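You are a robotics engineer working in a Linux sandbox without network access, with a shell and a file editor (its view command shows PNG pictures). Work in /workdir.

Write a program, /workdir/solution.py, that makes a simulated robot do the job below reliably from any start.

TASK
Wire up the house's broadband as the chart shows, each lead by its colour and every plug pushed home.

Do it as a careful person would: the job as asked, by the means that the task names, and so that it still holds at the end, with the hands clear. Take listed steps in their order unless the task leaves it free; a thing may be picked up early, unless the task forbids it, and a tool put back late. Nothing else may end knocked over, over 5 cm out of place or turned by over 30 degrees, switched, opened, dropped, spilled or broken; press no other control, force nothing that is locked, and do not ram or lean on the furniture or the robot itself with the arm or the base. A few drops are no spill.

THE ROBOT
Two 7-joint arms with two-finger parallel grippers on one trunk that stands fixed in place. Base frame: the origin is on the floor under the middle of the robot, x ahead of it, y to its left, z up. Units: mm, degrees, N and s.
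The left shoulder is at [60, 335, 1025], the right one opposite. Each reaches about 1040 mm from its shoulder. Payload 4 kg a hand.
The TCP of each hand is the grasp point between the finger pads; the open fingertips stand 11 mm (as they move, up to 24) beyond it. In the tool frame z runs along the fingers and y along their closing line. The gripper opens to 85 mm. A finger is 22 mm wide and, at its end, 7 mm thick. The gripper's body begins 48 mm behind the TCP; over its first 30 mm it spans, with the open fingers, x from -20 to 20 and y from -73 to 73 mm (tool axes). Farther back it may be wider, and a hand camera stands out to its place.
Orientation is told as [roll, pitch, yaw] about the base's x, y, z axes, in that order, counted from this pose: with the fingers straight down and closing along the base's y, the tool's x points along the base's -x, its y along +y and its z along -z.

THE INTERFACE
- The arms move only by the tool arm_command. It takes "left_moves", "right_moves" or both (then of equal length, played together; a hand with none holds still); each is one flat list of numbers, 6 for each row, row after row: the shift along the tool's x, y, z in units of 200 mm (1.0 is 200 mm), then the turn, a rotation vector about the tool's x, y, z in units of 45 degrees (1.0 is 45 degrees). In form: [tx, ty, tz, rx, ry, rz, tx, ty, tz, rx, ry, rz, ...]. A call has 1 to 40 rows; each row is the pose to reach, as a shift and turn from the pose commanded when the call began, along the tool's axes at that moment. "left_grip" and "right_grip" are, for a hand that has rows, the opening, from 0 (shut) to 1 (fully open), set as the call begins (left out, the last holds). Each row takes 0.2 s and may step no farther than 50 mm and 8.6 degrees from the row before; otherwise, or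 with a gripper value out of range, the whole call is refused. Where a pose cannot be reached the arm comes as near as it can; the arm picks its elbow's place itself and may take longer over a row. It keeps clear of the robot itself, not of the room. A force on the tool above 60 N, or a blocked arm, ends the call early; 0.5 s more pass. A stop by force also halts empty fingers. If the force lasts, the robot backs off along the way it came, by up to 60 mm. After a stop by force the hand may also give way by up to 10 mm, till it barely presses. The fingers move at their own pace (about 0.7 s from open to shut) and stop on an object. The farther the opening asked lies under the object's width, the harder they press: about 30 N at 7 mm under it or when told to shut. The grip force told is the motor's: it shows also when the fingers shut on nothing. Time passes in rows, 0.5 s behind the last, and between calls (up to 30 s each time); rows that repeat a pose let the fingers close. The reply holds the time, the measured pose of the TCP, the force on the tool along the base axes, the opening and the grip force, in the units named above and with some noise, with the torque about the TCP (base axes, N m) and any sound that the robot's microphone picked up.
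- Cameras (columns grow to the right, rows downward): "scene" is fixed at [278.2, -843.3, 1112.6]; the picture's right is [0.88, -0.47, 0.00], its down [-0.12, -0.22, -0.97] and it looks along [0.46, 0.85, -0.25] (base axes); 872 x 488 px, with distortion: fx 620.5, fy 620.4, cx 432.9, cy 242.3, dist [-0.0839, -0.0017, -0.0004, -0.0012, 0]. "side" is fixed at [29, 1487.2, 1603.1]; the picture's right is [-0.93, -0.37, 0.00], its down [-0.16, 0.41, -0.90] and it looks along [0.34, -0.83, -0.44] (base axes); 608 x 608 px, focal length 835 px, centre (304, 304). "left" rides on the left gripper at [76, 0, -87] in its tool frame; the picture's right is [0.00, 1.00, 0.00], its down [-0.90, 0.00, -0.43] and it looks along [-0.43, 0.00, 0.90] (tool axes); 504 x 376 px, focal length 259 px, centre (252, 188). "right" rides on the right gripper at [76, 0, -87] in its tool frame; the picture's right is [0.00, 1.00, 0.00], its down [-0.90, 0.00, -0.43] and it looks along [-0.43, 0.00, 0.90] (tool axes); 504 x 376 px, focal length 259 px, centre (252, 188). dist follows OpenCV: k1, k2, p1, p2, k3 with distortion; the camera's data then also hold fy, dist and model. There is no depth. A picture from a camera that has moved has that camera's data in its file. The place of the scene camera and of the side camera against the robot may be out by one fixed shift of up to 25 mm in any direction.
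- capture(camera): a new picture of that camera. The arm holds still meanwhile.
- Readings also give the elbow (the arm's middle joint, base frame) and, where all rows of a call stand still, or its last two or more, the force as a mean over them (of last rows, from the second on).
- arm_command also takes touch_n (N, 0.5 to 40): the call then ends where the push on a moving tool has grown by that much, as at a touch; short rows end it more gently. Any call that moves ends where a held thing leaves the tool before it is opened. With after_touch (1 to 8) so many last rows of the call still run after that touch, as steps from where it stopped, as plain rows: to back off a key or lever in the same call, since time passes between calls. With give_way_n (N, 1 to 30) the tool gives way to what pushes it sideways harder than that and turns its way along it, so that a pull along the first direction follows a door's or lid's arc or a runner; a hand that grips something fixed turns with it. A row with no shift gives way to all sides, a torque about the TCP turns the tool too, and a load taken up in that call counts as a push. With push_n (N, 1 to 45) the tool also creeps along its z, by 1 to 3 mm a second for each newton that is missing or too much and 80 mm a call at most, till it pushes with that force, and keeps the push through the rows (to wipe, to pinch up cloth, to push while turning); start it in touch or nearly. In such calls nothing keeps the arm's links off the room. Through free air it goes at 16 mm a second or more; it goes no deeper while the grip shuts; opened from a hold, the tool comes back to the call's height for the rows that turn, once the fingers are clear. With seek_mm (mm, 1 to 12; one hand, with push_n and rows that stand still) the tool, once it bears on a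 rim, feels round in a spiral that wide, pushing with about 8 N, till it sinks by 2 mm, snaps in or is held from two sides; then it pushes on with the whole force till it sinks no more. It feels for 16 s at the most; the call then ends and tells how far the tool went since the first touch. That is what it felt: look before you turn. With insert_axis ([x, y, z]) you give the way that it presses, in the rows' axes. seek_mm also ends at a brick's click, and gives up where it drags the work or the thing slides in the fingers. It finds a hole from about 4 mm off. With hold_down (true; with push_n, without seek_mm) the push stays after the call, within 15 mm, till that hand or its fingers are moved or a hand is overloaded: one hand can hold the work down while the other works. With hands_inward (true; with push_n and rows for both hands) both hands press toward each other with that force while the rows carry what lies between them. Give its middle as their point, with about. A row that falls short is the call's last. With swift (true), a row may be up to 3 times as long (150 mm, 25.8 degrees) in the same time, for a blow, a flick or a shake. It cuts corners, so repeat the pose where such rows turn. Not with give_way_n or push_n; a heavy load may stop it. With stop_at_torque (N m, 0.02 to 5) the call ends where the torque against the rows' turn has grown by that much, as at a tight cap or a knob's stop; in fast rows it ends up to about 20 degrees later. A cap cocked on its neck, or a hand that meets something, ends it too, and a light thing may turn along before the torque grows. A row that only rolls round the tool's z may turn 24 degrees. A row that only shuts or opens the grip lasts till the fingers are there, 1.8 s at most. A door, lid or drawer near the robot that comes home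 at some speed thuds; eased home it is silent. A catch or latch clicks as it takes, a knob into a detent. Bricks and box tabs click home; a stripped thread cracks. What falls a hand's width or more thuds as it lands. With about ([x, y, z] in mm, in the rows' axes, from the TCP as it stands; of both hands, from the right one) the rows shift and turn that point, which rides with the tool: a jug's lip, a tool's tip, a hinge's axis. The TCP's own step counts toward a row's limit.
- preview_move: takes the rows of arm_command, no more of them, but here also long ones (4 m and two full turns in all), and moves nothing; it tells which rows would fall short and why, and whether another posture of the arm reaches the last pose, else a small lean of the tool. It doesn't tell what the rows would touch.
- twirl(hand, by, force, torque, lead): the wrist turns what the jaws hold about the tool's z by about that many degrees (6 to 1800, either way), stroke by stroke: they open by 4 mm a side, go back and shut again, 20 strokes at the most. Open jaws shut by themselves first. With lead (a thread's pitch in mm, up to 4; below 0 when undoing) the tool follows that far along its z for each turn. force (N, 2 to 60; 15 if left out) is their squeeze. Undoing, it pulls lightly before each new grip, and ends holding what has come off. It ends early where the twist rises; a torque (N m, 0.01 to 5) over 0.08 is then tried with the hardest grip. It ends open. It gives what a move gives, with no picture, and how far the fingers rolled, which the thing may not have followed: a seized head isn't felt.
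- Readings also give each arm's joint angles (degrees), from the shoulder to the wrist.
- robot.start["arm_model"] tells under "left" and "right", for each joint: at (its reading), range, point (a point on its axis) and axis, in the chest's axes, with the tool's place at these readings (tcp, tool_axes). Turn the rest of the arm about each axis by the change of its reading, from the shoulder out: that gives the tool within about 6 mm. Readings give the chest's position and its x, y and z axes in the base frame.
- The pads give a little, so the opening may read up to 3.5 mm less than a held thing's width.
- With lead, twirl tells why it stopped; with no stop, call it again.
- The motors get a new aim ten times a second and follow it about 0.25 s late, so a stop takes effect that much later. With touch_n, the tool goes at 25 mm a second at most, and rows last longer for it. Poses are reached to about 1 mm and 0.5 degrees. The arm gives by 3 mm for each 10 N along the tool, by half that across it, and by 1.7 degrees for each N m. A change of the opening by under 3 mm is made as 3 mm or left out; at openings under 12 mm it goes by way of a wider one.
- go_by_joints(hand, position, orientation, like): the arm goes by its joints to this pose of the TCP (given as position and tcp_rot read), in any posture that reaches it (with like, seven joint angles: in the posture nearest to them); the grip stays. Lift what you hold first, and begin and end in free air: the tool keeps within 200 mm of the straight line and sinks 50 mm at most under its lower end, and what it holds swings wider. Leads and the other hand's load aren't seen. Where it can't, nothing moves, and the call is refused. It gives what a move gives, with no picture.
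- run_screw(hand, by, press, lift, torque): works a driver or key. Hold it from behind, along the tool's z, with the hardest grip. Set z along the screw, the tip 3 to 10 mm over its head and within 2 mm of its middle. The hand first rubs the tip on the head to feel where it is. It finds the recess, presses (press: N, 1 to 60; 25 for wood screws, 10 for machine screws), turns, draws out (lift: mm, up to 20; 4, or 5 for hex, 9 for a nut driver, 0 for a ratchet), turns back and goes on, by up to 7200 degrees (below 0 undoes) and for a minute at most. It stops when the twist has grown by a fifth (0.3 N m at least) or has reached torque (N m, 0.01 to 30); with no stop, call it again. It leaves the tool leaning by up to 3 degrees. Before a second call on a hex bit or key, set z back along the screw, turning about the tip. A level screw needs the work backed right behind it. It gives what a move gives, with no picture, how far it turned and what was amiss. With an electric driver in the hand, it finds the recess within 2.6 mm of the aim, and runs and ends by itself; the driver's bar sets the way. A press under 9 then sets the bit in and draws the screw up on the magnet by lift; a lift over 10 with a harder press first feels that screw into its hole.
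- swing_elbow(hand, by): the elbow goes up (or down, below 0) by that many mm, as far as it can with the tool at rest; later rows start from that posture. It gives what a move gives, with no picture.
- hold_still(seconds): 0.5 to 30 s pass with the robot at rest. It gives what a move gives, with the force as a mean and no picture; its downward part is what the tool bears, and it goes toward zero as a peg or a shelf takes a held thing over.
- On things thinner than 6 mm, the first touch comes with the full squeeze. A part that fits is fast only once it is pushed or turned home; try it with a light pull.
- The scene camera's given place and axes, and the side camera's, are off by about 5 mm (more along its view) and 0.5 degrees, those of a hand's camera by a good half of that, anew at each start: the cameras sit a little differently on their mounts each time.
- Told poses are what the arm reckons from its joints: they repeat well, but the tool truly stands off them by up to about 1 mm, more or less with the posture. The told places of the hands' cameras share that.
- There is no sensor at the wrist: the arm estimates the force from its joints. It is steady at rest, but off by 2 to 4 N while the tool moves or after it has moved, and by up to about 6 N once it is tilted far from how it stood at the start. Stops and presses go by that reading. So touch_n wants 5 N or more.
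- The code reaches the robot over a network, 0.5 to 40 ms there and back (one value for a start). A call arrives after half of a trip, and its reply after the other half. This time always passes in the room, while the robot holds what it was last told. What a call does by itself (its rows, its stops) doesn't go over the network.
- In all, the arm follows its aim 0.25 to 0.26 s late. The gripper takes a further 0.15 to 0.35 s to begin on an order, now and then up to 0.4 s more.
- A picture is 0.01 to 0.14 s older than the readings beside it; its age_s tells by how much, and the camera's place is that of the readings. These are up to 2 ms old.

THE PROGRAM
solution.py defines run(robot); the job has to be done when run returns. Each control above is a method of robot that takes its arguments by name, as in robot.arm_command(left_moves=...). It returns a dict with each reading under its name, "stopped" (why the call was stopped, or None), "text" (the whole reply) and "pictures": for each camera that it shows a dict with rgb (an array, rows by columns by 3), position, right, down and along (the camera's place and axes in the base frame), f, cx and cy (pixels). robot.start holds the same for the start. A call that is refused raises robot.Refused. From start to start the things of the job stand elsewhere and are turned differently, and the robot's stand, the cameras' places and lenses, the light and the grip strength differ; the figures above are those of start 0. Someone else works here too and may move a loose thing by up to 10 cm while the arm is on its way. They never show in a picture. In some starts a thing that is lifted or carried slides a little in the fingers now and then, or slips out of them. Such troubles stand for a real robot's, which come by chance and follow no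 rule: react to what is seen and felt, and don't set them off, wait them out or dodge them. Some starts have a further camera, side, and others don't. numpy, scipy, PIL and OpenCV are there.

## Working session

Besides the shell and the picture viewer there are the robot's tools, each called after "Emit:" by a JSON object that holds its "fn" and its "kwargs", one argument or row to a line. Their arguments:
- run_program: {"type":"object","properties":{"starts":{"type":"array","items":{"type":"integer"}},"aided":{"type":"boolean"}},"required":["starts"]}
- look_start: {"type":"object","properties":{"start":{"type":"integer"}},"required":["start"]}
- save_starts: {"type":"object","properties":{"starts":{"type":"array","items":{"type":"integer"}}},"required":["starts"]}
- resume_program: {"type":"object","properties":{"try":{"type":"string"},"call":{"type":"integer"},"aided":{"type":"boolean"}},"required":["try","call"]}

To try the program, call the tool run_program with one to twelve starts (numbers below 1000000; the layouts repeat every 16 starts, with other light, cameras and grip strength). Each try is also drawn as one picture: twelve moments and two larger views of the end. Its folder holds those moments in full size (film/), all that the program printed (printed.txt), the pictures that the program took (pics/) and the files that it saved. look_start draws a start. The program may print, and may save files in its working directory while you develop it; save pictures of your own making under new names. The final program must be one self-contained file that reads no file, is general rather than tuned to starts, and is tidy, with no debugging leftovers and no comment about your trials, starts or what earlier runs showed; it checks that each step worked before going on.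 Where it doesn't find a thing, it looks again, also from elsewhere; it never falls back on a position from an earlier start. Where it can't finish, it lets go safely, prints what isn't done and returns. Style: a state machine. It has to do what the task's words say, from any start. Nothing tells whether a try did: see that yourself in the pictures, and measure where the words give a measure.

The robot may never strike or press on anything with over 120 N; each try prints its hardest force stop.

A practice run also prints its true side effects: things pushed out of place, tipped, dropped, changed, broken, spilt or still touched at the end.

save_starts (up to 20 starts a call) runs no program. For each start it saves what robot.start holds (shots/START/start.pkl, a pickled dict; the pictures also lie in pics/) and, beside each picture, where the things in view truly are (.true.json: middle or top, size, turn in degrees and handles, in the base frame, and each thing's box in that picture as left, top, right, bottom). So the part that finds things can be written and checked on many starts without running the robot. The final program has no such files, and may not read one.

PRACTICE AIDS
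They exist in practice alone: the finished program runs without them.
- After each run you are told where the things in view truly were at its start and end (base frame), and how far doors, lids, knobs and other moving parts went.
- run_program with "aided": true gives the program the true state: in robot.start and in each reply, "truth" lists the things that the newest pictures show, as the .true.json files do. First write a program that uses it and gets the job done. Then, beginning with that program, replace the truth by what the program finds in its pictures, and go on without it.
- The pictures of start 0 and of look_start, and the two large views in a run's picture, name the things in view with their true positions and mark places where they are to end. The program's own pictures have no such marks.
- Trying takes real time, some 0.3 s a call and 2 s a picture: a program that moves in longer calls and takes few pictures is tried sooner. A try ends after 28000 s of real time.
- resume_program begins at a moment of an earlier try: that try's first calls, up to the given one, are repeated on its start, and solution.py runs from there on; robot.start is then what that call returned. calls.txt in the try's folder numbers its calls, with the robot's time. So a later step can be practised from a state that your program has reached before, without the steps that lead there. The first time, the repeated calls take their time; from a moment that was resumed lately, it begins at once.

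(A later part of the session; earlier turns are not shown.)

View /workdir/view/a.png

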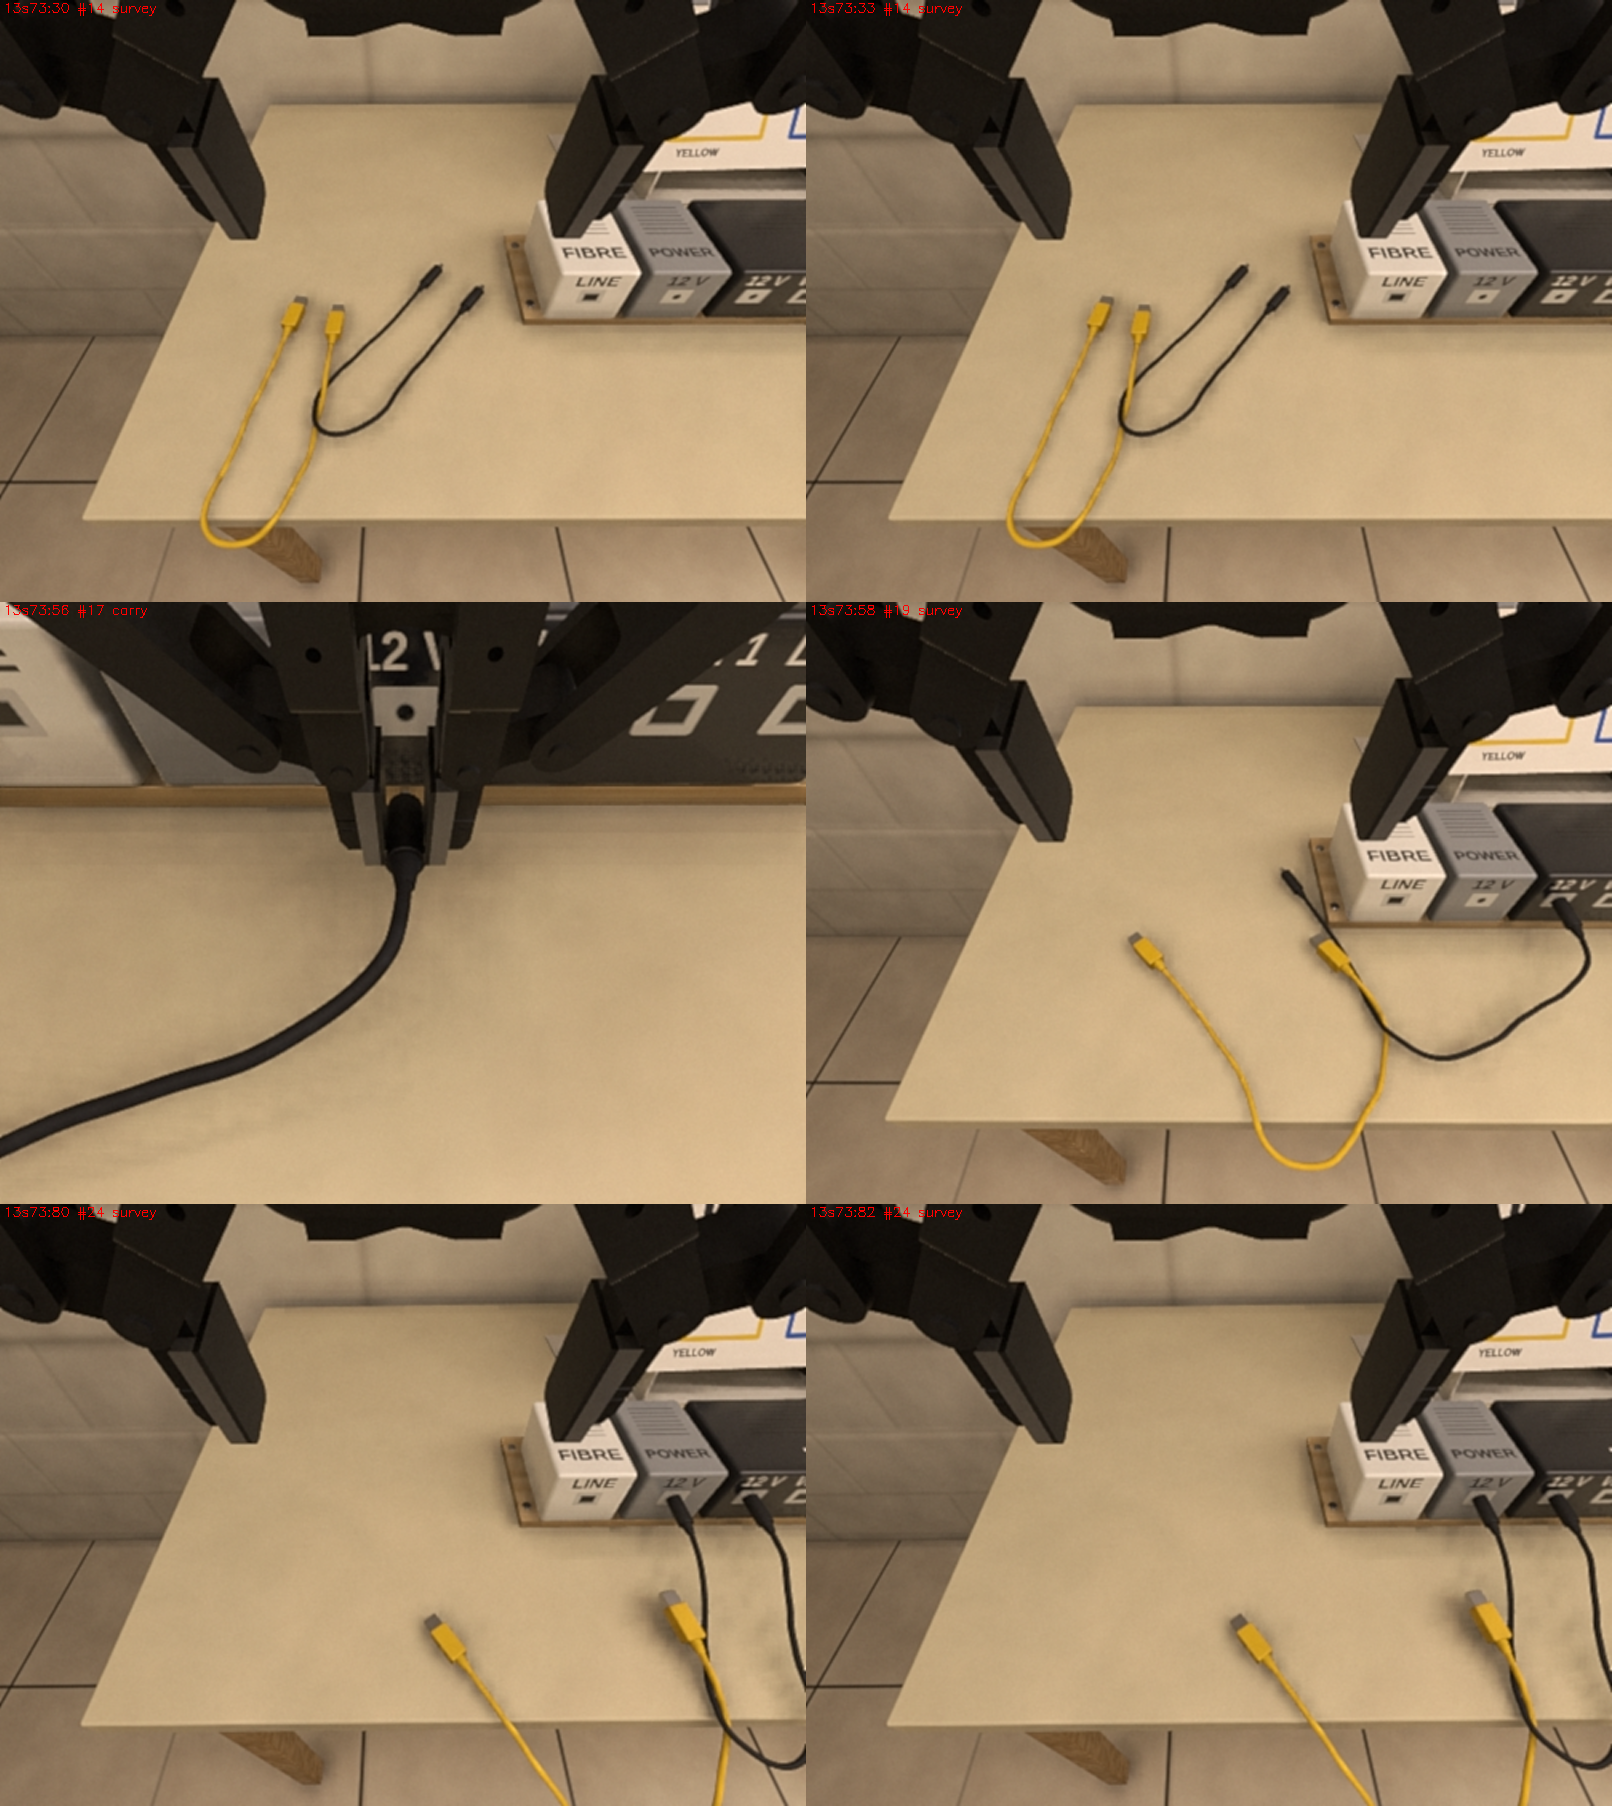

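```bash
cd /workdir && for r in 013_start70 013_start53 011_start49 011_start54 011_start58 013_start74; do echo "== $r"; grep -E "^(INS|HELD|HOME) black|SETBACK|STATE grasp.*black" runs/$r/log.txt | awk '{ if ($1=="INS") printf "[%s,%s %s/%s] ", $3,$4,$6,$7; else print "\n" $0 }' | cut -c1-330 | grep -v '^$'; done
```

```text
== 013_start70
STATE grasp (call 37) black s2 [650.1 278.6 745. ] y-36 p-0 r-0 hold0 hp-18 sw0 l0   t68
HELD black [-1.6  0.4 -1.1] -3.7 0.97
[0,0 6.0/9] [0,0 5.4/13] [0,0 4.2/17] [0,0 3.3/20] [0,0 2.3/25] [0,0 1.8/29] [0,0 -3.1/26] [0,0 -4.9/28] [0,0 -5.0/34] 
SETBACK the plug doesn't snap home
STATE grasp (call 67) black s2 [625.9 191.1 745. ] y3 p0 r0 hold1 hp-18 sw-0 l0   t112
HELD black [-1.5  0.9 -1.1] -4.2 0.96
[0,0 7.3/12] [0,0 7.2/18] [0,0 4.1/17] [0,0 3.6/21] [0,0 2.3/24] [0,0 1.3/29] [0,0 -0.2/31] [0,0 -3.3/31] [0,0 -5.4/34] 
SETBACK the plug doesn't snap home
STATE grasp (call 98) black s2 [625.1  90.6 745. ] y3 p-0 r0 hold0 hp-18 sw0 l0   t152
HELD black [-0.9  0.3 -0.7] -3.8 0.97
[0,0 6.5/8] [0,0 6.4/13] [0,0 3.7/12] [0,0 2.7/17] [0,0 1.8/20] [0,0 1.5/24] [0,0 -4.0/21] 
HOME black short -6.4 [14.6  0.3 -0.6]
STATE grasp (call 128) black s1 [621.5 197.4 745. ] y31 p0 r-0 hold0 hp-18 sw0 l0   t187
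HELD black [-0.6  0.3 -0.4] -1.9 0.97
[0,0 6.2/6] [0,0 4.3/11] [0,0 3.7/14] [0,0 -0.5/13] 
HOME black short -1.3 [10.8  0.7  0.4]
== 013_start53
STATE grasp (call 37) black s2 [719.8 324.2 745.8] y-12 p-4 r-1 hold2 hp-14 sw0 l0   t76
HELD black [-0.8 -0.8 -0.5] 2.5 0.96
[0,0 8.3/13] [0,0 7.8/18] [0,0 -4.5/1] [0,0 -5.4/4] 
SETBACK the plug doesn't snap home
SETBACK the plug is no longer where it was seen
STATE grasp (call 66) black s2 [687.9 363.6 745.3] y51 p0 r-0 hold2 hp-10 sw0 l0  move t120
SETBACK the plug is no longer where it was seen
STATE grasp (call 89) black s2 [633.3 158.5 745.3] y1 p-0 r-0 hold0 hp-18 sw0 l0  move t158
SETBACK the plug is no longer where it was seen
STATE grasp (call 112) black s2 [631.6 130.6 745.3] y-3 p-0 r-0 hold0 hp-18 sw0 l0  move t195
SETBACK the plug is no longer where it was seen
STATE grasp (call 135) black s2 [633.1 190.4 745.3] y4 p-0 r-0 hold0 hp-18 sw0 l0  move t228
SETBACK the plug is no longer where it was seen
STATE grasp (call 309) black s2 [635.3 161.  745.3] y3 p-0 r-0 hold0 hp-18 sw0 l0  move t466
SETBACK the plug is no longer where it was seen
STATE grasp (call 332) black s2 [631.5 130.9 745.3] y-5 p-0 r-0 hold0 hp-18 sw-0 l0  move t500
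SETBACK the plug is no longer where it was seen
STATE grasp (call 357) black s2 [630.2 285.1 748. ] y47 p14 r7 hold1 hp-4 sw0 l0  move t535
SETBACK the plug is no longer where it was seen
STATE grasp (call 380) black s2 [631.2 149.5 745.3] y-2 p-0 r-0 hold0 hp-18 sw-0 l0  move t570
SETBACK the plug is no longer where it was seen
STATE grasp (call 403) black s2 [581.6 152.  745.3] y19 p0 r-0 hold0 hp-18 sw0 l0  move t604
SETBACK the plug is no longer where it was seen
STATE grasp (call 428) black s2 [632.7 140.3 745.3] y-1 p-0 r-0 hold0 hp-18 sw-0 l0  move t642
SETBACK the plug is no longer where it was seen
STATE grasp (call 451) black s2 [632.8 286.5 748.1] y44 p13 r-2 hold1 hp-4 sw0 l0  move t676
SETBACK the plug is no longer where it was seen
STATE grasp (call 474) black s2 [631.3 150.2 745.3] y-4 p-0 r-0 hold0 hp-18 sw-0 l0  move t710
SETBACK the plug is no longer where it was seen
STATE grasp (call 497) black s2 [583.8 147.2 745.3] y15 p0 r-0 hold0 hp-18 sw0 l0  move t745
== 011_start49
STATE grasp (call 37) black s2 [785.  390.7 745.7] y-13 p0 r0 hold0 hp-18 sw0 l0   t74
HELD black [0.4 0.1 0.3] -3.3 0.97
[0,0 7.7/11] [0,0 7.0/16] [0,0 4.1/14] [0,0 3.6/18] [0,0 2.6/24] [0,0 1.3/27] [0,0 0.4/29] [0,0 -1.7/31] [0,0 -6.6/31] 
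SETBACK the plug doesn't snap home
STATE grasp (call 68) black s2 [623.1 320.4 745.7] y3 p-0 r0 hold0 hp-18 sw-0 l0   t117
HELD black [ 0.3 -0.2  0.2] -4.5 0.97
[0,0 7.6/11] [0,0 7.4/17] [0,0 7.1/22] [0,2 5.7/7] [0,2 4.5/11] [0,2 3.8/16] [0,2 3.0/20] [0,2 -1.1/18] 
HOME black short -1.4 [14.7  0.1  0.9]
STATE grasp (call 100) black s1 [636.2 419.4 746.8] y59 p6 r5 hold1 hp-10 sw-12 l0   t156
HELD black [-0.7 -0.3 -0.5] -1.4 0.97
[0,0 6.5/7] [0,0 6.5/14] [0,0 1.0/8] [0,0 -1.1/11] 
HOME black short -1.4 [11.3  0.8  0.1]
SETBACK the right hand stopped 41 mm off its aim
== 011_start54
STATE grasp (call 37) black s2 [649.1 279.8 745.5] y-36 p0 r0 hold0 hp-18 sw0 l0   t70
HELD black [-0.7  0.7 -0.5] -2.8 0.97
[0,0 8.6/14] [0,0 4.6/12] [0,0 3.9/17] [0,0 3.5/21] [0,0 3.3/27] [0,0 2.5/29] [0,0 -3.1/25] [0,0 -3.8/29] [0,0 -6.4/31] 
SETBACK the plug doesn't snap home
STATE grasp (call 67) black s2 [623.  192.  745.5] y9 p0 r0 hold0 hp-18 sw-0 l0   t110
HELD black [-1.   0.9 -0.7] -4.1 0.97
[0,0 5.4/7] [0,0 4.2/10] [0,0 2.0/12] [0,0 -0.7/12] 
HOME black short -1.1 [11.4  0.7 -0.4]
STATE grasp (call 91) black s1 [613.8 225.7 745.5] y40 p0 r-0 hold0 hp-18 sw0 l0   t140
HELD black [-0.4  0.5 -0.3] -2.1 0.97
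[0,0 6.6/7] [0,0 6.4/13] [0,0 6.2/21] [0,2 6.2/7] [0,2 4.5/11] [0,2 3.7/16] [0,2 2.8/19] [0,2 -1.6/16] 
HOME black short -1.9 [14.4  1.   0.9]
== 011_start58
SETBACK the plug has slid in the fingers
STATE grasp (call 104) black s2 [790.7 360.3 745.3] y11 p-0 r0 hold0 hp-28 sw-24 l-6   t160
HELD black [-2.  -0.1 -1.3] -3.8 0.97
[0,0 7.9/11] [0,0 7.4/15] [0,0 6.8/18] [0,0 6.0/21] [0,2 10.6/14] [0,2 10.2/19] [0,2 9.5/22] [0,-2 7.6/7] [0,-2 6.9/13] [0,-2 6.2/17] [0,-2 -5.6/1] 
SETBACK the plug doesn't snap home
STATE grasp (call 139) black s2 [665.2 125.5 767.6] y-14 p-13 r-3 hold0 hp-33 sw0 l0   t202
HELD black [-4.  -0.4 -3.1] -15.0 0.97
SETBACK the plug has slid in the fingers
STATE grasp (call 156) black s2 [635.  201.  745.3] y7 p-0 r-0 hold0 hp-18 sw-0 l0   t227
HELD black [-0.6 -0.2 -0.5] -3.2 0.98
[0,0 6.5/11] [0,0 6.3/18] [0,0 3.7/18] [0,0 2.7/21] [0,0 -1.1/21] 
HOME black short -1.6 [14.5  0.4  0. ]
STATE grasp (call 181) black s1 [612.4 311.8 745.3] y38 p0 r0 hold0 hp-18 sw-12 l0   t257
HELD black [-1.   0.1 -0.7] -3.0 0.98
[0,0 7.5/12] [0,0 7.4/17] [0,0 7.2/23] [0,2 6.4/10] [0,2 5.3/13] [0,2 4.3/18] [0,2 3.7/23] [0,2 -0.5/19] 
HOME black short -1.0 [14.5 -0.2  1.5]
== 013_start74
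SETBACK the plug has slid in the fingers
STATE grasp (call 102) black s2 [789.4 359.9 746.3] y11 p-0 r-0 hold1 hp-14 sw0 l-12   t155
HELD black [-0.4 -0.7 -0.3] -2.1 0.96
[0,0 7.0/10] [0,0 6.9/14] [0,0 2.8/13] [0,0 -0.2/13] 
HOME black short -1.2 [12.1 -0.1  1. ]
STATE grasp (call 125) black s1 [610.1 335.1 746.3] y44 p0 r-0 hold0 hp-18 sw0 l0   t186
HELD black [-0.9 -0.8 -0.6] -1.5 0.96
[0,0 5.5/8] [0,0 4.5/13] [0,0 3.1/15] [0,0 -0.3/15] 
HOME black short -0.9 [11.8  0.5  0.4]
SETBACK the plug has slid in the fingers
```

```bash
cd /workdir && for r in runs/010_* runs/011_* runs/013_*; do grep -E "^(INS|HELD|HOME) |SETBACK" $r/log.txt | awk -v r=$(basename $r) '{ if ($1=="INS") {s=s sprintf("[%s,%s %s/%s] ", $3,$4,$6,$7); if ($3!="0"||$4!="0") p=1} else if ($1=="HELD") {h=$0; s=""; p=0} else { if (p) print r, h, s, $1; p=0; s=""} }' | cut -c1-330; done; grep -m3 "^INS" runs/010_start32/log.txt
```

```text
010_start32 HELD black [-1.  -0.5 -0.8] -3.0 0.97 [0,0 7.6/[-10.7] [0,2 7.2/[-7.9]  HOME
010_start35 HELD black [-0.9  0.3 -0.7] -3.6 0.97 [0,0 7.6/[-10.9] [0,2 6.5/[-6.6]  HOME
010_start39 HELD black [-0.6  0.3 -0.4] -2.4 0.97 [0,0 7.6/[-8.8] [0,2 6.1/[-9.2]  SETBACK
010_start39 HELD black [-1.1  0.4 -0.8] -4.0 0.97 [0,0 9.8/[-15.8] [0,2 5.8/[-9.9]  HOME
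010_start39 HELD yellow [-0.7  0.9 -0.5] 0.3 0.96 [0,0 10.4/[-11.7] [0,2 9.1/[-8.7]  HOME
010_start40 HELD black [-0.2 -0.  -0.2] -4.6 0.97 [0,0 9.1/[-14.2] [0,2 7.5/[-8.9]  SETBACK
010_start47 HELD yellow [ 1.2 -0.4  0.8] -0.6 0.92 [0,0 12.1/[-20.3] [0,2 8.3/[-10.8]  HOME
011_start39 HELD black [-0.3 -1.  -0.2] -0.5 0.94 [0,0 8.0/13] [0,0 7.8/18] [0,0 7.5/24] [0,2 4.9/7] [0,2 3.8/10] [0,2 0.4/9]  HOME
011_start40 HELD black [-0.9 -0.1 -0.6] -1.5 0.97 [0,0 8.2/12] [0,0 8.0/18] [0,0 7.4/22] [0,2 5.1/8] [0,2 4.5/11] [0,2 3.6/15] [0,2 -0.8/12]  HOME
011_start44 HELD green [-0.4 -0.2 -0.3] 0.3 0.9 [0,0 9.6/10] [0,0 9.4/18] [0,0 9.3/22] [0,2 9.3/10] [0,2 9.1/18] [0,2 8.8/22] [0,-2 9.5/13] [0,-2 9.4/19] [2,0 9.2/12] [2,0 9.1/20] [-2,0 12.1/15] [-2,0 12.0/21] [0,4 11.9/13] [0,4 7.9/13] [0,4 7.6/15] [0,4 7.3/22] [0,-4 11.3/13] [0,-4 11.1/20]  SETBACK
011_start46 HELD black [-0.2  0.3 -0.2] -2.8 0.97 [0,0 6.7/9] [0,0 6.6/16] [0,0 6.5/23] [0,2 6.3/10] [0,2 4.8/13] [0,2 4.1/17] [0,2 3.2/21] [0,2 -0.5/20]  HOME
011_start48 HELD black [-0.5 -0.1 -0.3] -1.7 0.97 [0,0 7.2/10] [0,0 7.0/16] [0,0 6.9/21] [0,2 6.4/9] [0,2 4.7/13] [0,2 3.9/18] [0,2 2.4/19] [0,2 -1.0/19]  HOME
011_start49 HELD black [ 0.3 -0.2  0.2] -4.5 0.97 [0,0 7.6/11] [0,0 7.4/17] [0,0 7.1/22] [0,2 5.7/7] [0,2 4.5/11] [0,2 3.8/16] [0,2 3.0/20] [0,2 -1.1/18]  HOME
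011_start54 HELD black [-0.4  0.5 -0.3] -2.1 0.97 [0,0 6.6/7] [0,0 6.4/13] [0,0 6.2/21] [0,2 6.2/7] [0,2 4.5/11] [0,2 3.7/16] [0,2 2.8/19] [0,2 -1.6/16]  HOME
011_start57 HELD black [-0.3  0.5 -0.2] -0.8 0.97 [0,0 7.8/13] [0,0 7.6/18] [0,0 7.4/25] [0,2 5.1/4] [0,2 4.0/8] [0,2 0.5/9]  HOME
011_start57 HELD blue [ 0.9 -0.4  0.6] -5.3 0.91 [0,0 10.4/12] [0,0 7.7/12] [0,0 6.6/16] [0,0 6.3/23] [0,2 6.7/7] [0,2 6.6/11] [0,2 5.6/15] [0,2 4.4/19] [0,2 2.7/21] [0,2 0.0/23]  HOME
011_start58 HELD black [-2.  -0.1 -1.3] -3.8 0.97 [0,0 7.9/11] [0,0 7.4/15] [0,0 6.8/18] [0,0 6.0/21] [0,2 10.6/14] [0,2 10.2/19] [0,2 9.5/22] [0,-2 7.6/7] [0,-2 6.9/13] [0,-2 6.2/17] [0,-2 -5.6/1]  SETBACK
011_start58 HELD black [-1.   0.1 -0.7] -3.0 0.98 [0,0 7.5/12] [0,0 7.4/17] [0,0 7.2/23] [0,2 6.4/10] [0,2 5.3/13] [0,2 4.3/18] [0,2 3.7/23] [0,2 -0.5/19]  HOME
013_start51 HELD black [ 0.2 -0.3  0.1] -2.0 0.97 [0,0 8.4/13] [0,0 8.2/19] [0,0 7.0/24] [0,2 5.3/7] [0,2 4.0/10] [0,2 1.0/11] [0,2 -0.9/14]  HOME
013_start59 HELD black [-0.6 -0.2 -0.4] -2.9 0.97 [0,0 7.0/11] [0,0 6.9/15] [0,0 6.7/20] [0,2 6.8/8] [0,2 4.8/10] [0,2 4.0/15] [0,2 3.0/17] [0,2 0.3/18] [0,2 -1.8/21]  HOME
013_start63 HELD black [-1.1  0.9 -0.8] -6.0 0.96 [0,0 6.9/10] [0,0 6.7/15] [0,0 6.6/22] [0,2 4.5/5] [0,2 3.1/8] [0,2 0.9/9] [0,2 -1.3/10]  HOME
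013_start65 HELD black [-0.6  0.8 -0.4] -1.1 0.97 [0,0 7.2/12] [0,0 7.1/17] [0,0 6.9/23] [0,2 5.4/8] [0,2 4.2/13] [0,2 3.6/17] [0,2 -0.6/15]  HOME
INS black 0 0 short 7.6 [-10.7   2.9   1.5]
INS black 0 2 short 7.2 [-7.9  1.3 -0.3]
INS black 0 0 short 7.5 [-9.8  3.5  2.3]
```

```bash
cd /workdir && cat t_ins.py; cat t_bias.py; grep -n -B3 -A22 "HELD black \[-1.6" runs/013_start70/log.txt | cut -c1-150
```

```text
import re,glob,sys
import numpy as np
for run in sys.argv[1:]:
    L=open(f'runs/{run}/log.txt').read().split('\n'); print('==',run)
    i=0; cur=None
    for k,l in enumerate(L):
        if l.startswith('STATE insert'): cur=[]
        elif cur is not None:
            m=re.match(r'\s+\[[\d.]+\] \w n(\d+) \[([^\]]+)\].*F\[([^\]]+)\]',l)
            if m: cur.append((int(m[1]),np.array(m[2].split(),float),np.array(m[3].split(),float),'snap' in l))
            if l.startswith('HOME'):
                col=l.split()[1]; short=float(l.split()[3]); x=cur[-1][1][0]; j=max(n for n,c in enumerate(cur) if c[0]==5)
                print(col[:3],' '.join(f"{short+x-c[1][0]:.1f}/{-c[2][0]:.0f}{'*'*c[3]}" for c in cur[j:])); cur=None
            if l.startswith('SETBACK'): cur=None
import re,glob,sys
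import numpy as np
np.set_printoptions(suppress=True,precision=2,linewidth=200)
R={}
for run in sorted(sum((glob.glob(f'runs/{r}_*') for r in sys.argv[1:]),[])):
    L=open(f'{run}/log.txt').read().split('\n'); cur=None; held=None; row=[]
    for k,l in enumerate(L):
        if l.startswith('HELD'): held=re.findall(r'-?\d+\.\d*',l)
        if l.startswith('STATE insert'): cur=[]; ins=[]; done=False
        elif cur is not None:
            m=re.match(r'\s+\[[\d.]+\] (\w) n(\d+) \[([^\]]+)\].*F\[([^\]]+)\] w([\d.]+)',l)
            if m:
                cur.append((int(m[2]),np.array(m[3].split(),float),float(m[5])))
                if float(m[5])>20 and done:
                    j=min(n for n,c in enumerate(cur) if c[0]==5); pre=np.mean([c[1] for c in cur[:j]][-2:],axis=0)
                    d=cur[-2][1]-pre; R.setdefault((col=='black',m[1]),[]).append(np.r_[d[1:],float(held[3]),float(held[0]),float(held[2]),ins[0]]); cur=None
                    row.append(f"{col[:3]} {d[1]:+.1f} {d[2]:+.1f}{'*' if ins[0]>7.4 else ' '}")
            if l.startswith('INS'): ins.append(float(l.split()[5]))
            if l.startswith('HOME'): done=True; col=l.split()[1]
            if l.startswith('SETBACK'): cur=None
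    print(run[5:],' | '.join(sorted(row)))
for k,v in R.items():
    v=np.array(v); print(k,len(v),'mean',v.mean(0),'sd',v.std(0),'corr z with pitch,x,z',[round(np.corrcoef(v[:,1],v[:,i])[0,1],2) for i in (2,3,4)], np.polyfit(v[:,2],v[:,1],1))
60-   [78.0] l n23 [624.   22.9 795.5] y0.1 p-10.2 l0.1 F[-0.1  2.1  0.1] w12.7 j[   7   66  -57   70 -116  -66  -68]   
61-   pic#17 ()
62-      fit[17] black [629.8  23.3 774.3] y0.1 p4.2 r0.0 q0.97 None
63:HELD black [-1.6  0.4 -1.1] -3.7 0.97
64-STATE insert (call 42)  t78
65-   [79.4] l n3 [642.7  23.1 808.1] y0.1 p-18.0 l-0.2 F[-1.7  0.1  1.4] w12.7 j   
66-   [80.9] l n5 [651.9  22.6 808.5] y0.1 p-17.4 l-0.1 F[-10.9   2.2   2.6] w12.7 j   
67-INS black 0 0 short 6.0 9
68-   [81.7] l n1 [652.5  22.3 808.6] y0.1 p-17.3 l0.0 F[-14.5   3.8   4.4] w12.7 j   
69-INS black 0 0 short 5.4 13
70-   [82.4] l n1 [653.7  22.3 808.2] y0.1 p-17.0 l0.1 F[-18.6   4.8   5. ] w12.7 j   
71-INS black 0 0 short 4.2 17
72-   [83.1] l n1 [654.6  22.5 807.6] y0.1 p-16.7 l0.2 F[-22.2   6.3   5.2] w12.7 j   
73-INS black 0 0 short 3.3 20
74-   [83.9] l n1 [655.6  22.3 807.4] y0.1 p-16.3 l0.4 F[-26.8   7.5   5.6] w12.7 j   
75-INS black 0 0 short 2.3 25
76-   [84.6] l n1 [656.1  22.4 807.3] y0.1 p-16.0 l0.4 F[-30.6   8.1   6.5] w12.7 j   
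77-INS black 0 0 short 1.8 29
78-   [85.4] l n1 [661.   22.2 808.2] y0.1 p-16.2 l0.3 F[-27.5   7.9   5.8] w12.7 j   
79-INS black 0 0 short -3.1 26
80-   [86.2] l n1 [662.8  22.6 808.6] y-0.0 p-16.2 l0.3 F[-29.3   8.4   6.5] w12.7 j   
81-INS black 0 0 short -4.9 28
82-   [86.9] l n1 [662.9  22.6 808.7] y0.0 p-15.9 l0.4 F[-35.5  10.5   7.9] w12.7 j   
83-INS black 0 0 short -5.0 34
84-SETBACK the plug doesn't snap home
85-STATE recover (call 52)  t87
```

```bash
cd /workdir && grep -n "force" runs/013_start89/log.txt | cut -c1-200 | head; n=$(grep -n "force" runs/013_start89/log.txt | head -1 | cut -d: -f1); sed -n "$((n-32)),$((n+22))p" runs/013_start89/log.txt | grep -v "fit\[" | cut -c1-210
```

```text
169:   [139.8] l n8 [626.  229.4 778.6] y0.1 p-10.7 l0.1 F[ 0.3 -0.1 -2.9] w16.0 j[ -21   66  -64   89 -106  -62  -62] {'touch_n': 6} stopped in row 7 (left hand): the force on the tool changed by as 
363:   [315.3] l n8 [623.2 -61.8 765.1] y0.2 p-19.5 l-54.7 F[0.  2.  0.2] w12.7 j[   4   65  -24   96 -117   28  -85] {'touch_n': 6} stopped in row 8 (left hand): the force on the tool changed by as m
791:   [648.2] l n17 [533.4 -12.2 836.7] y-2.0 p-23.5 l-0.4 F[ 4.8 -0.5 -2.6] w3.6 j[  85   81   99   98  -87   75 -163] {'touch_n': 9} stopped in row 16 (left hand): the force on the tool changed by 
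797:   [652.2] l n6 [550.5 -14.2 893. ] y-5.2 p-24.1 l-8.6 F[ 16.7  -8.5 -14.9] w40.5 j[  81   74  101   99  -90   79 -156]  stopped in row 4 (left hand): the force on the tool passed its limit at 87 
803:   [659.3] l n6 [559.8 -28.5 897.3] y-9.0 p-25.2 l-14.1 F[ 4.9 -7.2 -7.4] w77.6 j[  79   72   98  100  -95   80 -150]  stopped in row 3 (left hand): the force on the tool passed its limit at 91 N 
   pic#23 ()
   [121.8] l n8 [ 520.5  399.8 1020.2] y-0.3 p-14.5 l-0.3 F[-0.8  0.2 -0.9] w85.3 j[ -60   49  -98   96 -123  -80  -40]   
   pic#24 ()
STATE plan (call 80)  t122
STATE inspect (call 80) yellow s3 [573.6 159.2 746.8] y10 p-2 r-4 hold0 hp-18 sw0 l0   t122
   [125.0] l n9 [560.7 150.1 848.8] y34.9 p-18.5 l0.3 F[-2.   0.4 -1.1] w36.0 j[  -4   54  -61   95 -109  -70 -114]   
   pic#25 ()
   [126.4] l n4 [560.8 167.9 815.2] y11.6 p-27.8 l-0.1 F[-1.1  0.2 -0.9] w36.0 j   
   pic#26 ()
STATE grasp (call 84) yellow s3 [568.5 167.2 757.7] y12 p-8 r-6 hold2 hp-18 sw0 l0   t126
   [127.5] l n2 [560.5 165.1 822.4] y12.6 p-17.9 l-0.2 F[-0.9  2.7 -3. ] w24.8 j   
   [130.1] l n10 [560.3 165.8 776.1] y12.6 p-18.1 l0.0 F[-0.7  1.3 -0.9] w24.8 j[ -10   59  -58  105  -96  -57 -102] {'touch_n': 6}  
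   [131.4] l n2 [560.2 165.8 776.2] y12.1 p-18.1 l-0.1 F[-1.8  0.9 -0.3] w16.0 j   
STATE carry (call 87)  t131
   [134.5] l n13 [623.1  22.5 794.3] y0.6 p-10.0 l0.3 F[ 0.9 -0.5 -2.2] w16.0 j[   6   69  -63   70 -110  -71  -70]   
   pic#27 ()
HELD yellow [ 5.2 -0.8  3.9] 15.6 0.95
SETBACK the plug has slid in the fingers
STATE recover (call 89)  t134
STATE set_down (call 89)  t134
   [137.9] l n14 [626.2 229.7 795. ] y0.0 p-10.5 l0.1 F[ 0.   0.9 -1. ] w16.0 j[ -22   65  -66   89 -108  -64  -61]   
   [139.8] l n8 [626.  229.4 778.6] y0.1 p-10.7 l0.1 F[ 0.3 -0.1 -2.9] w16.0 j[ -21   66  -64   89 -106  -62  -62] {'touch_n': 6} stopped in row 7 (left hand): the force on the tool changed by as much as was as
STATE release (call 91)  t140
   [141.1] l n2 [626.  229.5 778.7] y0.1 p-10.7 l0.1 F[ 0.3  0.  -2.7] w25.6 j   
   [142.2] l n3 [621.5 230.7 803.4] y0.1 p-10.7 l0.2 F[-0.1  1.6 -1.2] w25.6 j   
STATE survey (call 93)  t142
   [144.1] l n7 [509.5 140.3 999.8] y-0.1 p-8.0 l-0.3 F[-1.2 -0.9 -1.1] w85.3 j[ -17   44  -80   88 -130  -81  -64]   
   pic#28 ()
   [146.9] l n8 [ 520.4  400.8 1020.8] y-0.1 p-14.8 l-0.2 F[-0.8 -0.3  0. ] w85.3 j[ -61   46  -95   97 -125  -77  -39]   
   pic#29 ()
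   [150.4] l n8 [733.2 400.6 908.7] y0.1 p-28.0 l0.5 F[-1.4 -0.2 -1.5] w85.3 j[ -41   63  -76   82 -100  -60  -42]   
   pic#30 ()
   [153.2] l n5 [605.9 486.  920.5] y24.8 p-20.0 l-0.4 F[ 0.   0.6 -1. ] w85.3 j   
   pic#31 ()
   [157.5] l n12 [558.1 367.2 932.7] y-49.7 p-9.7 l-0.1 F[ 0.1 -0.3 -1.2] w85.3 j[ -49   63  -92   90 -118  -82    8]   
   pic#32 ()
```

```bash
cd /workdir && sed -n "778,812p" runs/013_start89/log.txt | grep -v "fit\[" | cut -c1-230; sed -n 355,372p runs/013_start89/log.txt | grep -v "fit\[" | cut -c1-200
```

```text
STATE inspect (call 428) yellow s3 [632.5 -90.8 746.5] y-42 p1 r-5 hold5 hp-10 sw-12 l0   t632
   [634.5] l n5 [626.6 -87.7 852. ] y-28.7 p-12.0 l0.0 F[ 0.5  1.9 -1.3] w36.0 j   
   pic#136 ()
   [636.1] l n4 [588.8 -50.5 810.7] y-53.6 p-10.3 l-0.2 F[ 0.3 -0.5 -1.7] w22.0 j   
   pic#137 ()
STATE grasp (call 432) yellow s3 [636.1 -93.4 745.7] y-39 p-0 r-0 hold5 hp-23 sw-24 l0   t636
   [637.9] l n3 [588.3 -48.8 811.2] y-63.2 p-22.9 l0.0 F[-1.7  0.3 -1.5] w22.0 j   
   [640.2] l n9 [588.4 -50.4 766.5] y-63.2 p-22.7 l0.0 F[-0.1 -1.1 -0.7] w22.0 j[  66   82   86   86 -104   84  -95] {'touch_n': 6}  
   [641.7] l n2 [588.4 -50.3 766.6] y-63.2 p-22.7 l0.0 F[ 0.1 -0.9 -1. ] w3.6 j   
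STATE set_down (call 435)  t642
   [648.2] l n17 [533.4 -12.2 836.7] y-2.0 p-23.5 l-0.4 F[ 4.8 -0.5 -2.6] w3.6 j[  85   81   99   98  -87   75 -163] {'touch_n': 9} stopped in row 16 (left hand): the force on the tool changed by as much as was asked; the  
SETBACK the left hand stopped 41 mm off its aim
STATE recover (call 436)  t648
   [649.9] l n2 [534.4 -13.1 837. ] y-2.0 p-24.0 l-0.5 F[ 5.7 -1.9 -3.1] w26.5 j   
   [650.8] l n2 [538.7 -13.4 869.1] y-2.4 p-23.9 l-0.5 F[ 14.8  -6.1 -10.7] w26.0 j   
STATE survey (call 438)  t651
   [652.2] l n6 [550.5 -14.2 893. ] y-5.2 p-24.1 l-8.6 F[ 16.7  -8.5 -14.9] w40.5 j[  81   74  101   99  -90   79 -156]  stopped in row 4 (left hand): the force on the tool passed its limit at 87 N (the readings 
SETBACK the left hand stopped 192 mm off its aim
STATE recover (call 439)  t652
   [654.9] l n2 [552.6 -17.9 886.6] y-5.8 p-24.8 l-9.5 F[ 2.2 -4.2 -4.9] w48.4 j   
   [655.6] l n1 [552.6 -17.9 886.6] y-5.8 p-24.8 l-9.5 F[ 2.3 -4.2 -4.9] w48.4 j   
STATE survey (call 441)  t656
   [659.3] l n6 [559.8 -28.5 897.3] y-9.0 p-25.2 l-14.1 F[ 4.9 -7.2 -7.4] w77.6 j[  79   72   98  100  -95   80 -150]  stopped in row 3 (left hand): the force on the tool passed its limit at 91 N (the readings 
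SETBACK the left hand stopped 203 mm off its aim
STATE recover (call 442)  t659
   [660.2] l n2 [560.8 -29.4 896.7] y-8.7 p-25.1 l-13.7 F[ 3.1 -4.7 -7.3] w77.6 j   
   [660.9] l n1 [560.8 -29.4 896.6] y-8.7 p-25.1 l-13.7 F[ 3.1 -4.6 -7.1] w77.6 j   
STATE survey (call 444)  t661
   [664.8] l n7 [ 506.9  141.1 1004.2] y0.5 p-7.9 l0.7 F[-0.5  0.4 -2.4] w85.3 j[  70   60  108   90  -62   98 -152]   
   pic#138 ()
STATE grasp (call 197) yellow s3 [588.  -10.9 747.1] y-34 p5 r2 hold0 hp-14 sw0 l0   t302
   [302.9] l n1 [581.8  -7.7 814.2] y-33.7 p-14.2 l0.0 F[ 1.   1.7 -1.4] w35.6 j   
   [306.2] l n10 [582.2  -7.6 768.8] y-33.7 p-14.2 l0.0 F[-0.9 -1.6 -2.9] w35.6 j[   7   63  -51   84 -116  -49  -43] {'touch_n': 6}  
   [307.7] l n2 [582.2  -7.6 768.9] y-33.7 p-14.2 l0.0 F[-1.  -1.7 -2.4] w13.2 j   
STATE set_down (call 200)  t308
   [310.6] l n12 [624.  -80.9 795.7] y0.1 p-19.5 l0.2 F[ 1.  -0.1 -0.3] w12.7 j[  24   64  -41   64 -119  -59  -75]   
   [313.1] l n8 [623.5 -61.9 788.4] y0.2 p-19.5 l-54.7 F[-1.1  1.1 -1.4] w12.7 j[   3   62  -25   97 -115   26  -88]   
   [315.3] l n8 [623.2 -61.8 765.1] y0.2 p-19.5 l-54.7 F[0.  2.  0.2] w12.7 j[   4   65  -24   96 -117   28  -85] {'touch_n': 6} stopped in row 8 (left hand): the force on the tool changed by as much 
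STATE release (call 203)  t315
   [316.6] l n2 [623.1 -62.8 766.8] y0.1 p-19.6 l-54.9 F[-0.2 -0.9  1.8] w26.0 j   
   [317.7] l n3 [614.4 -42.6 778.9] y0.2 p-19.5 l-54.7 F[2.  0.1 0. ] w25.6 j   
STATE survey (call 205)  t318
   [321.8] l n11 [510.2 140.9 997.6] y0.1 p-8.0 l-0.2 F[ 1.6  0.4 -0.3] w85.3 j[  66   32   67   91  -31   69 -175]   
   pic#68 ()
   [324.7] l n8 [ 519.7  399.8 1019.2] y0.1 p-14.9 l-0.1 F[-0.1  0.1 -3.2] w85.3 j[  42   24   74  100  -34   63 -139]   
```

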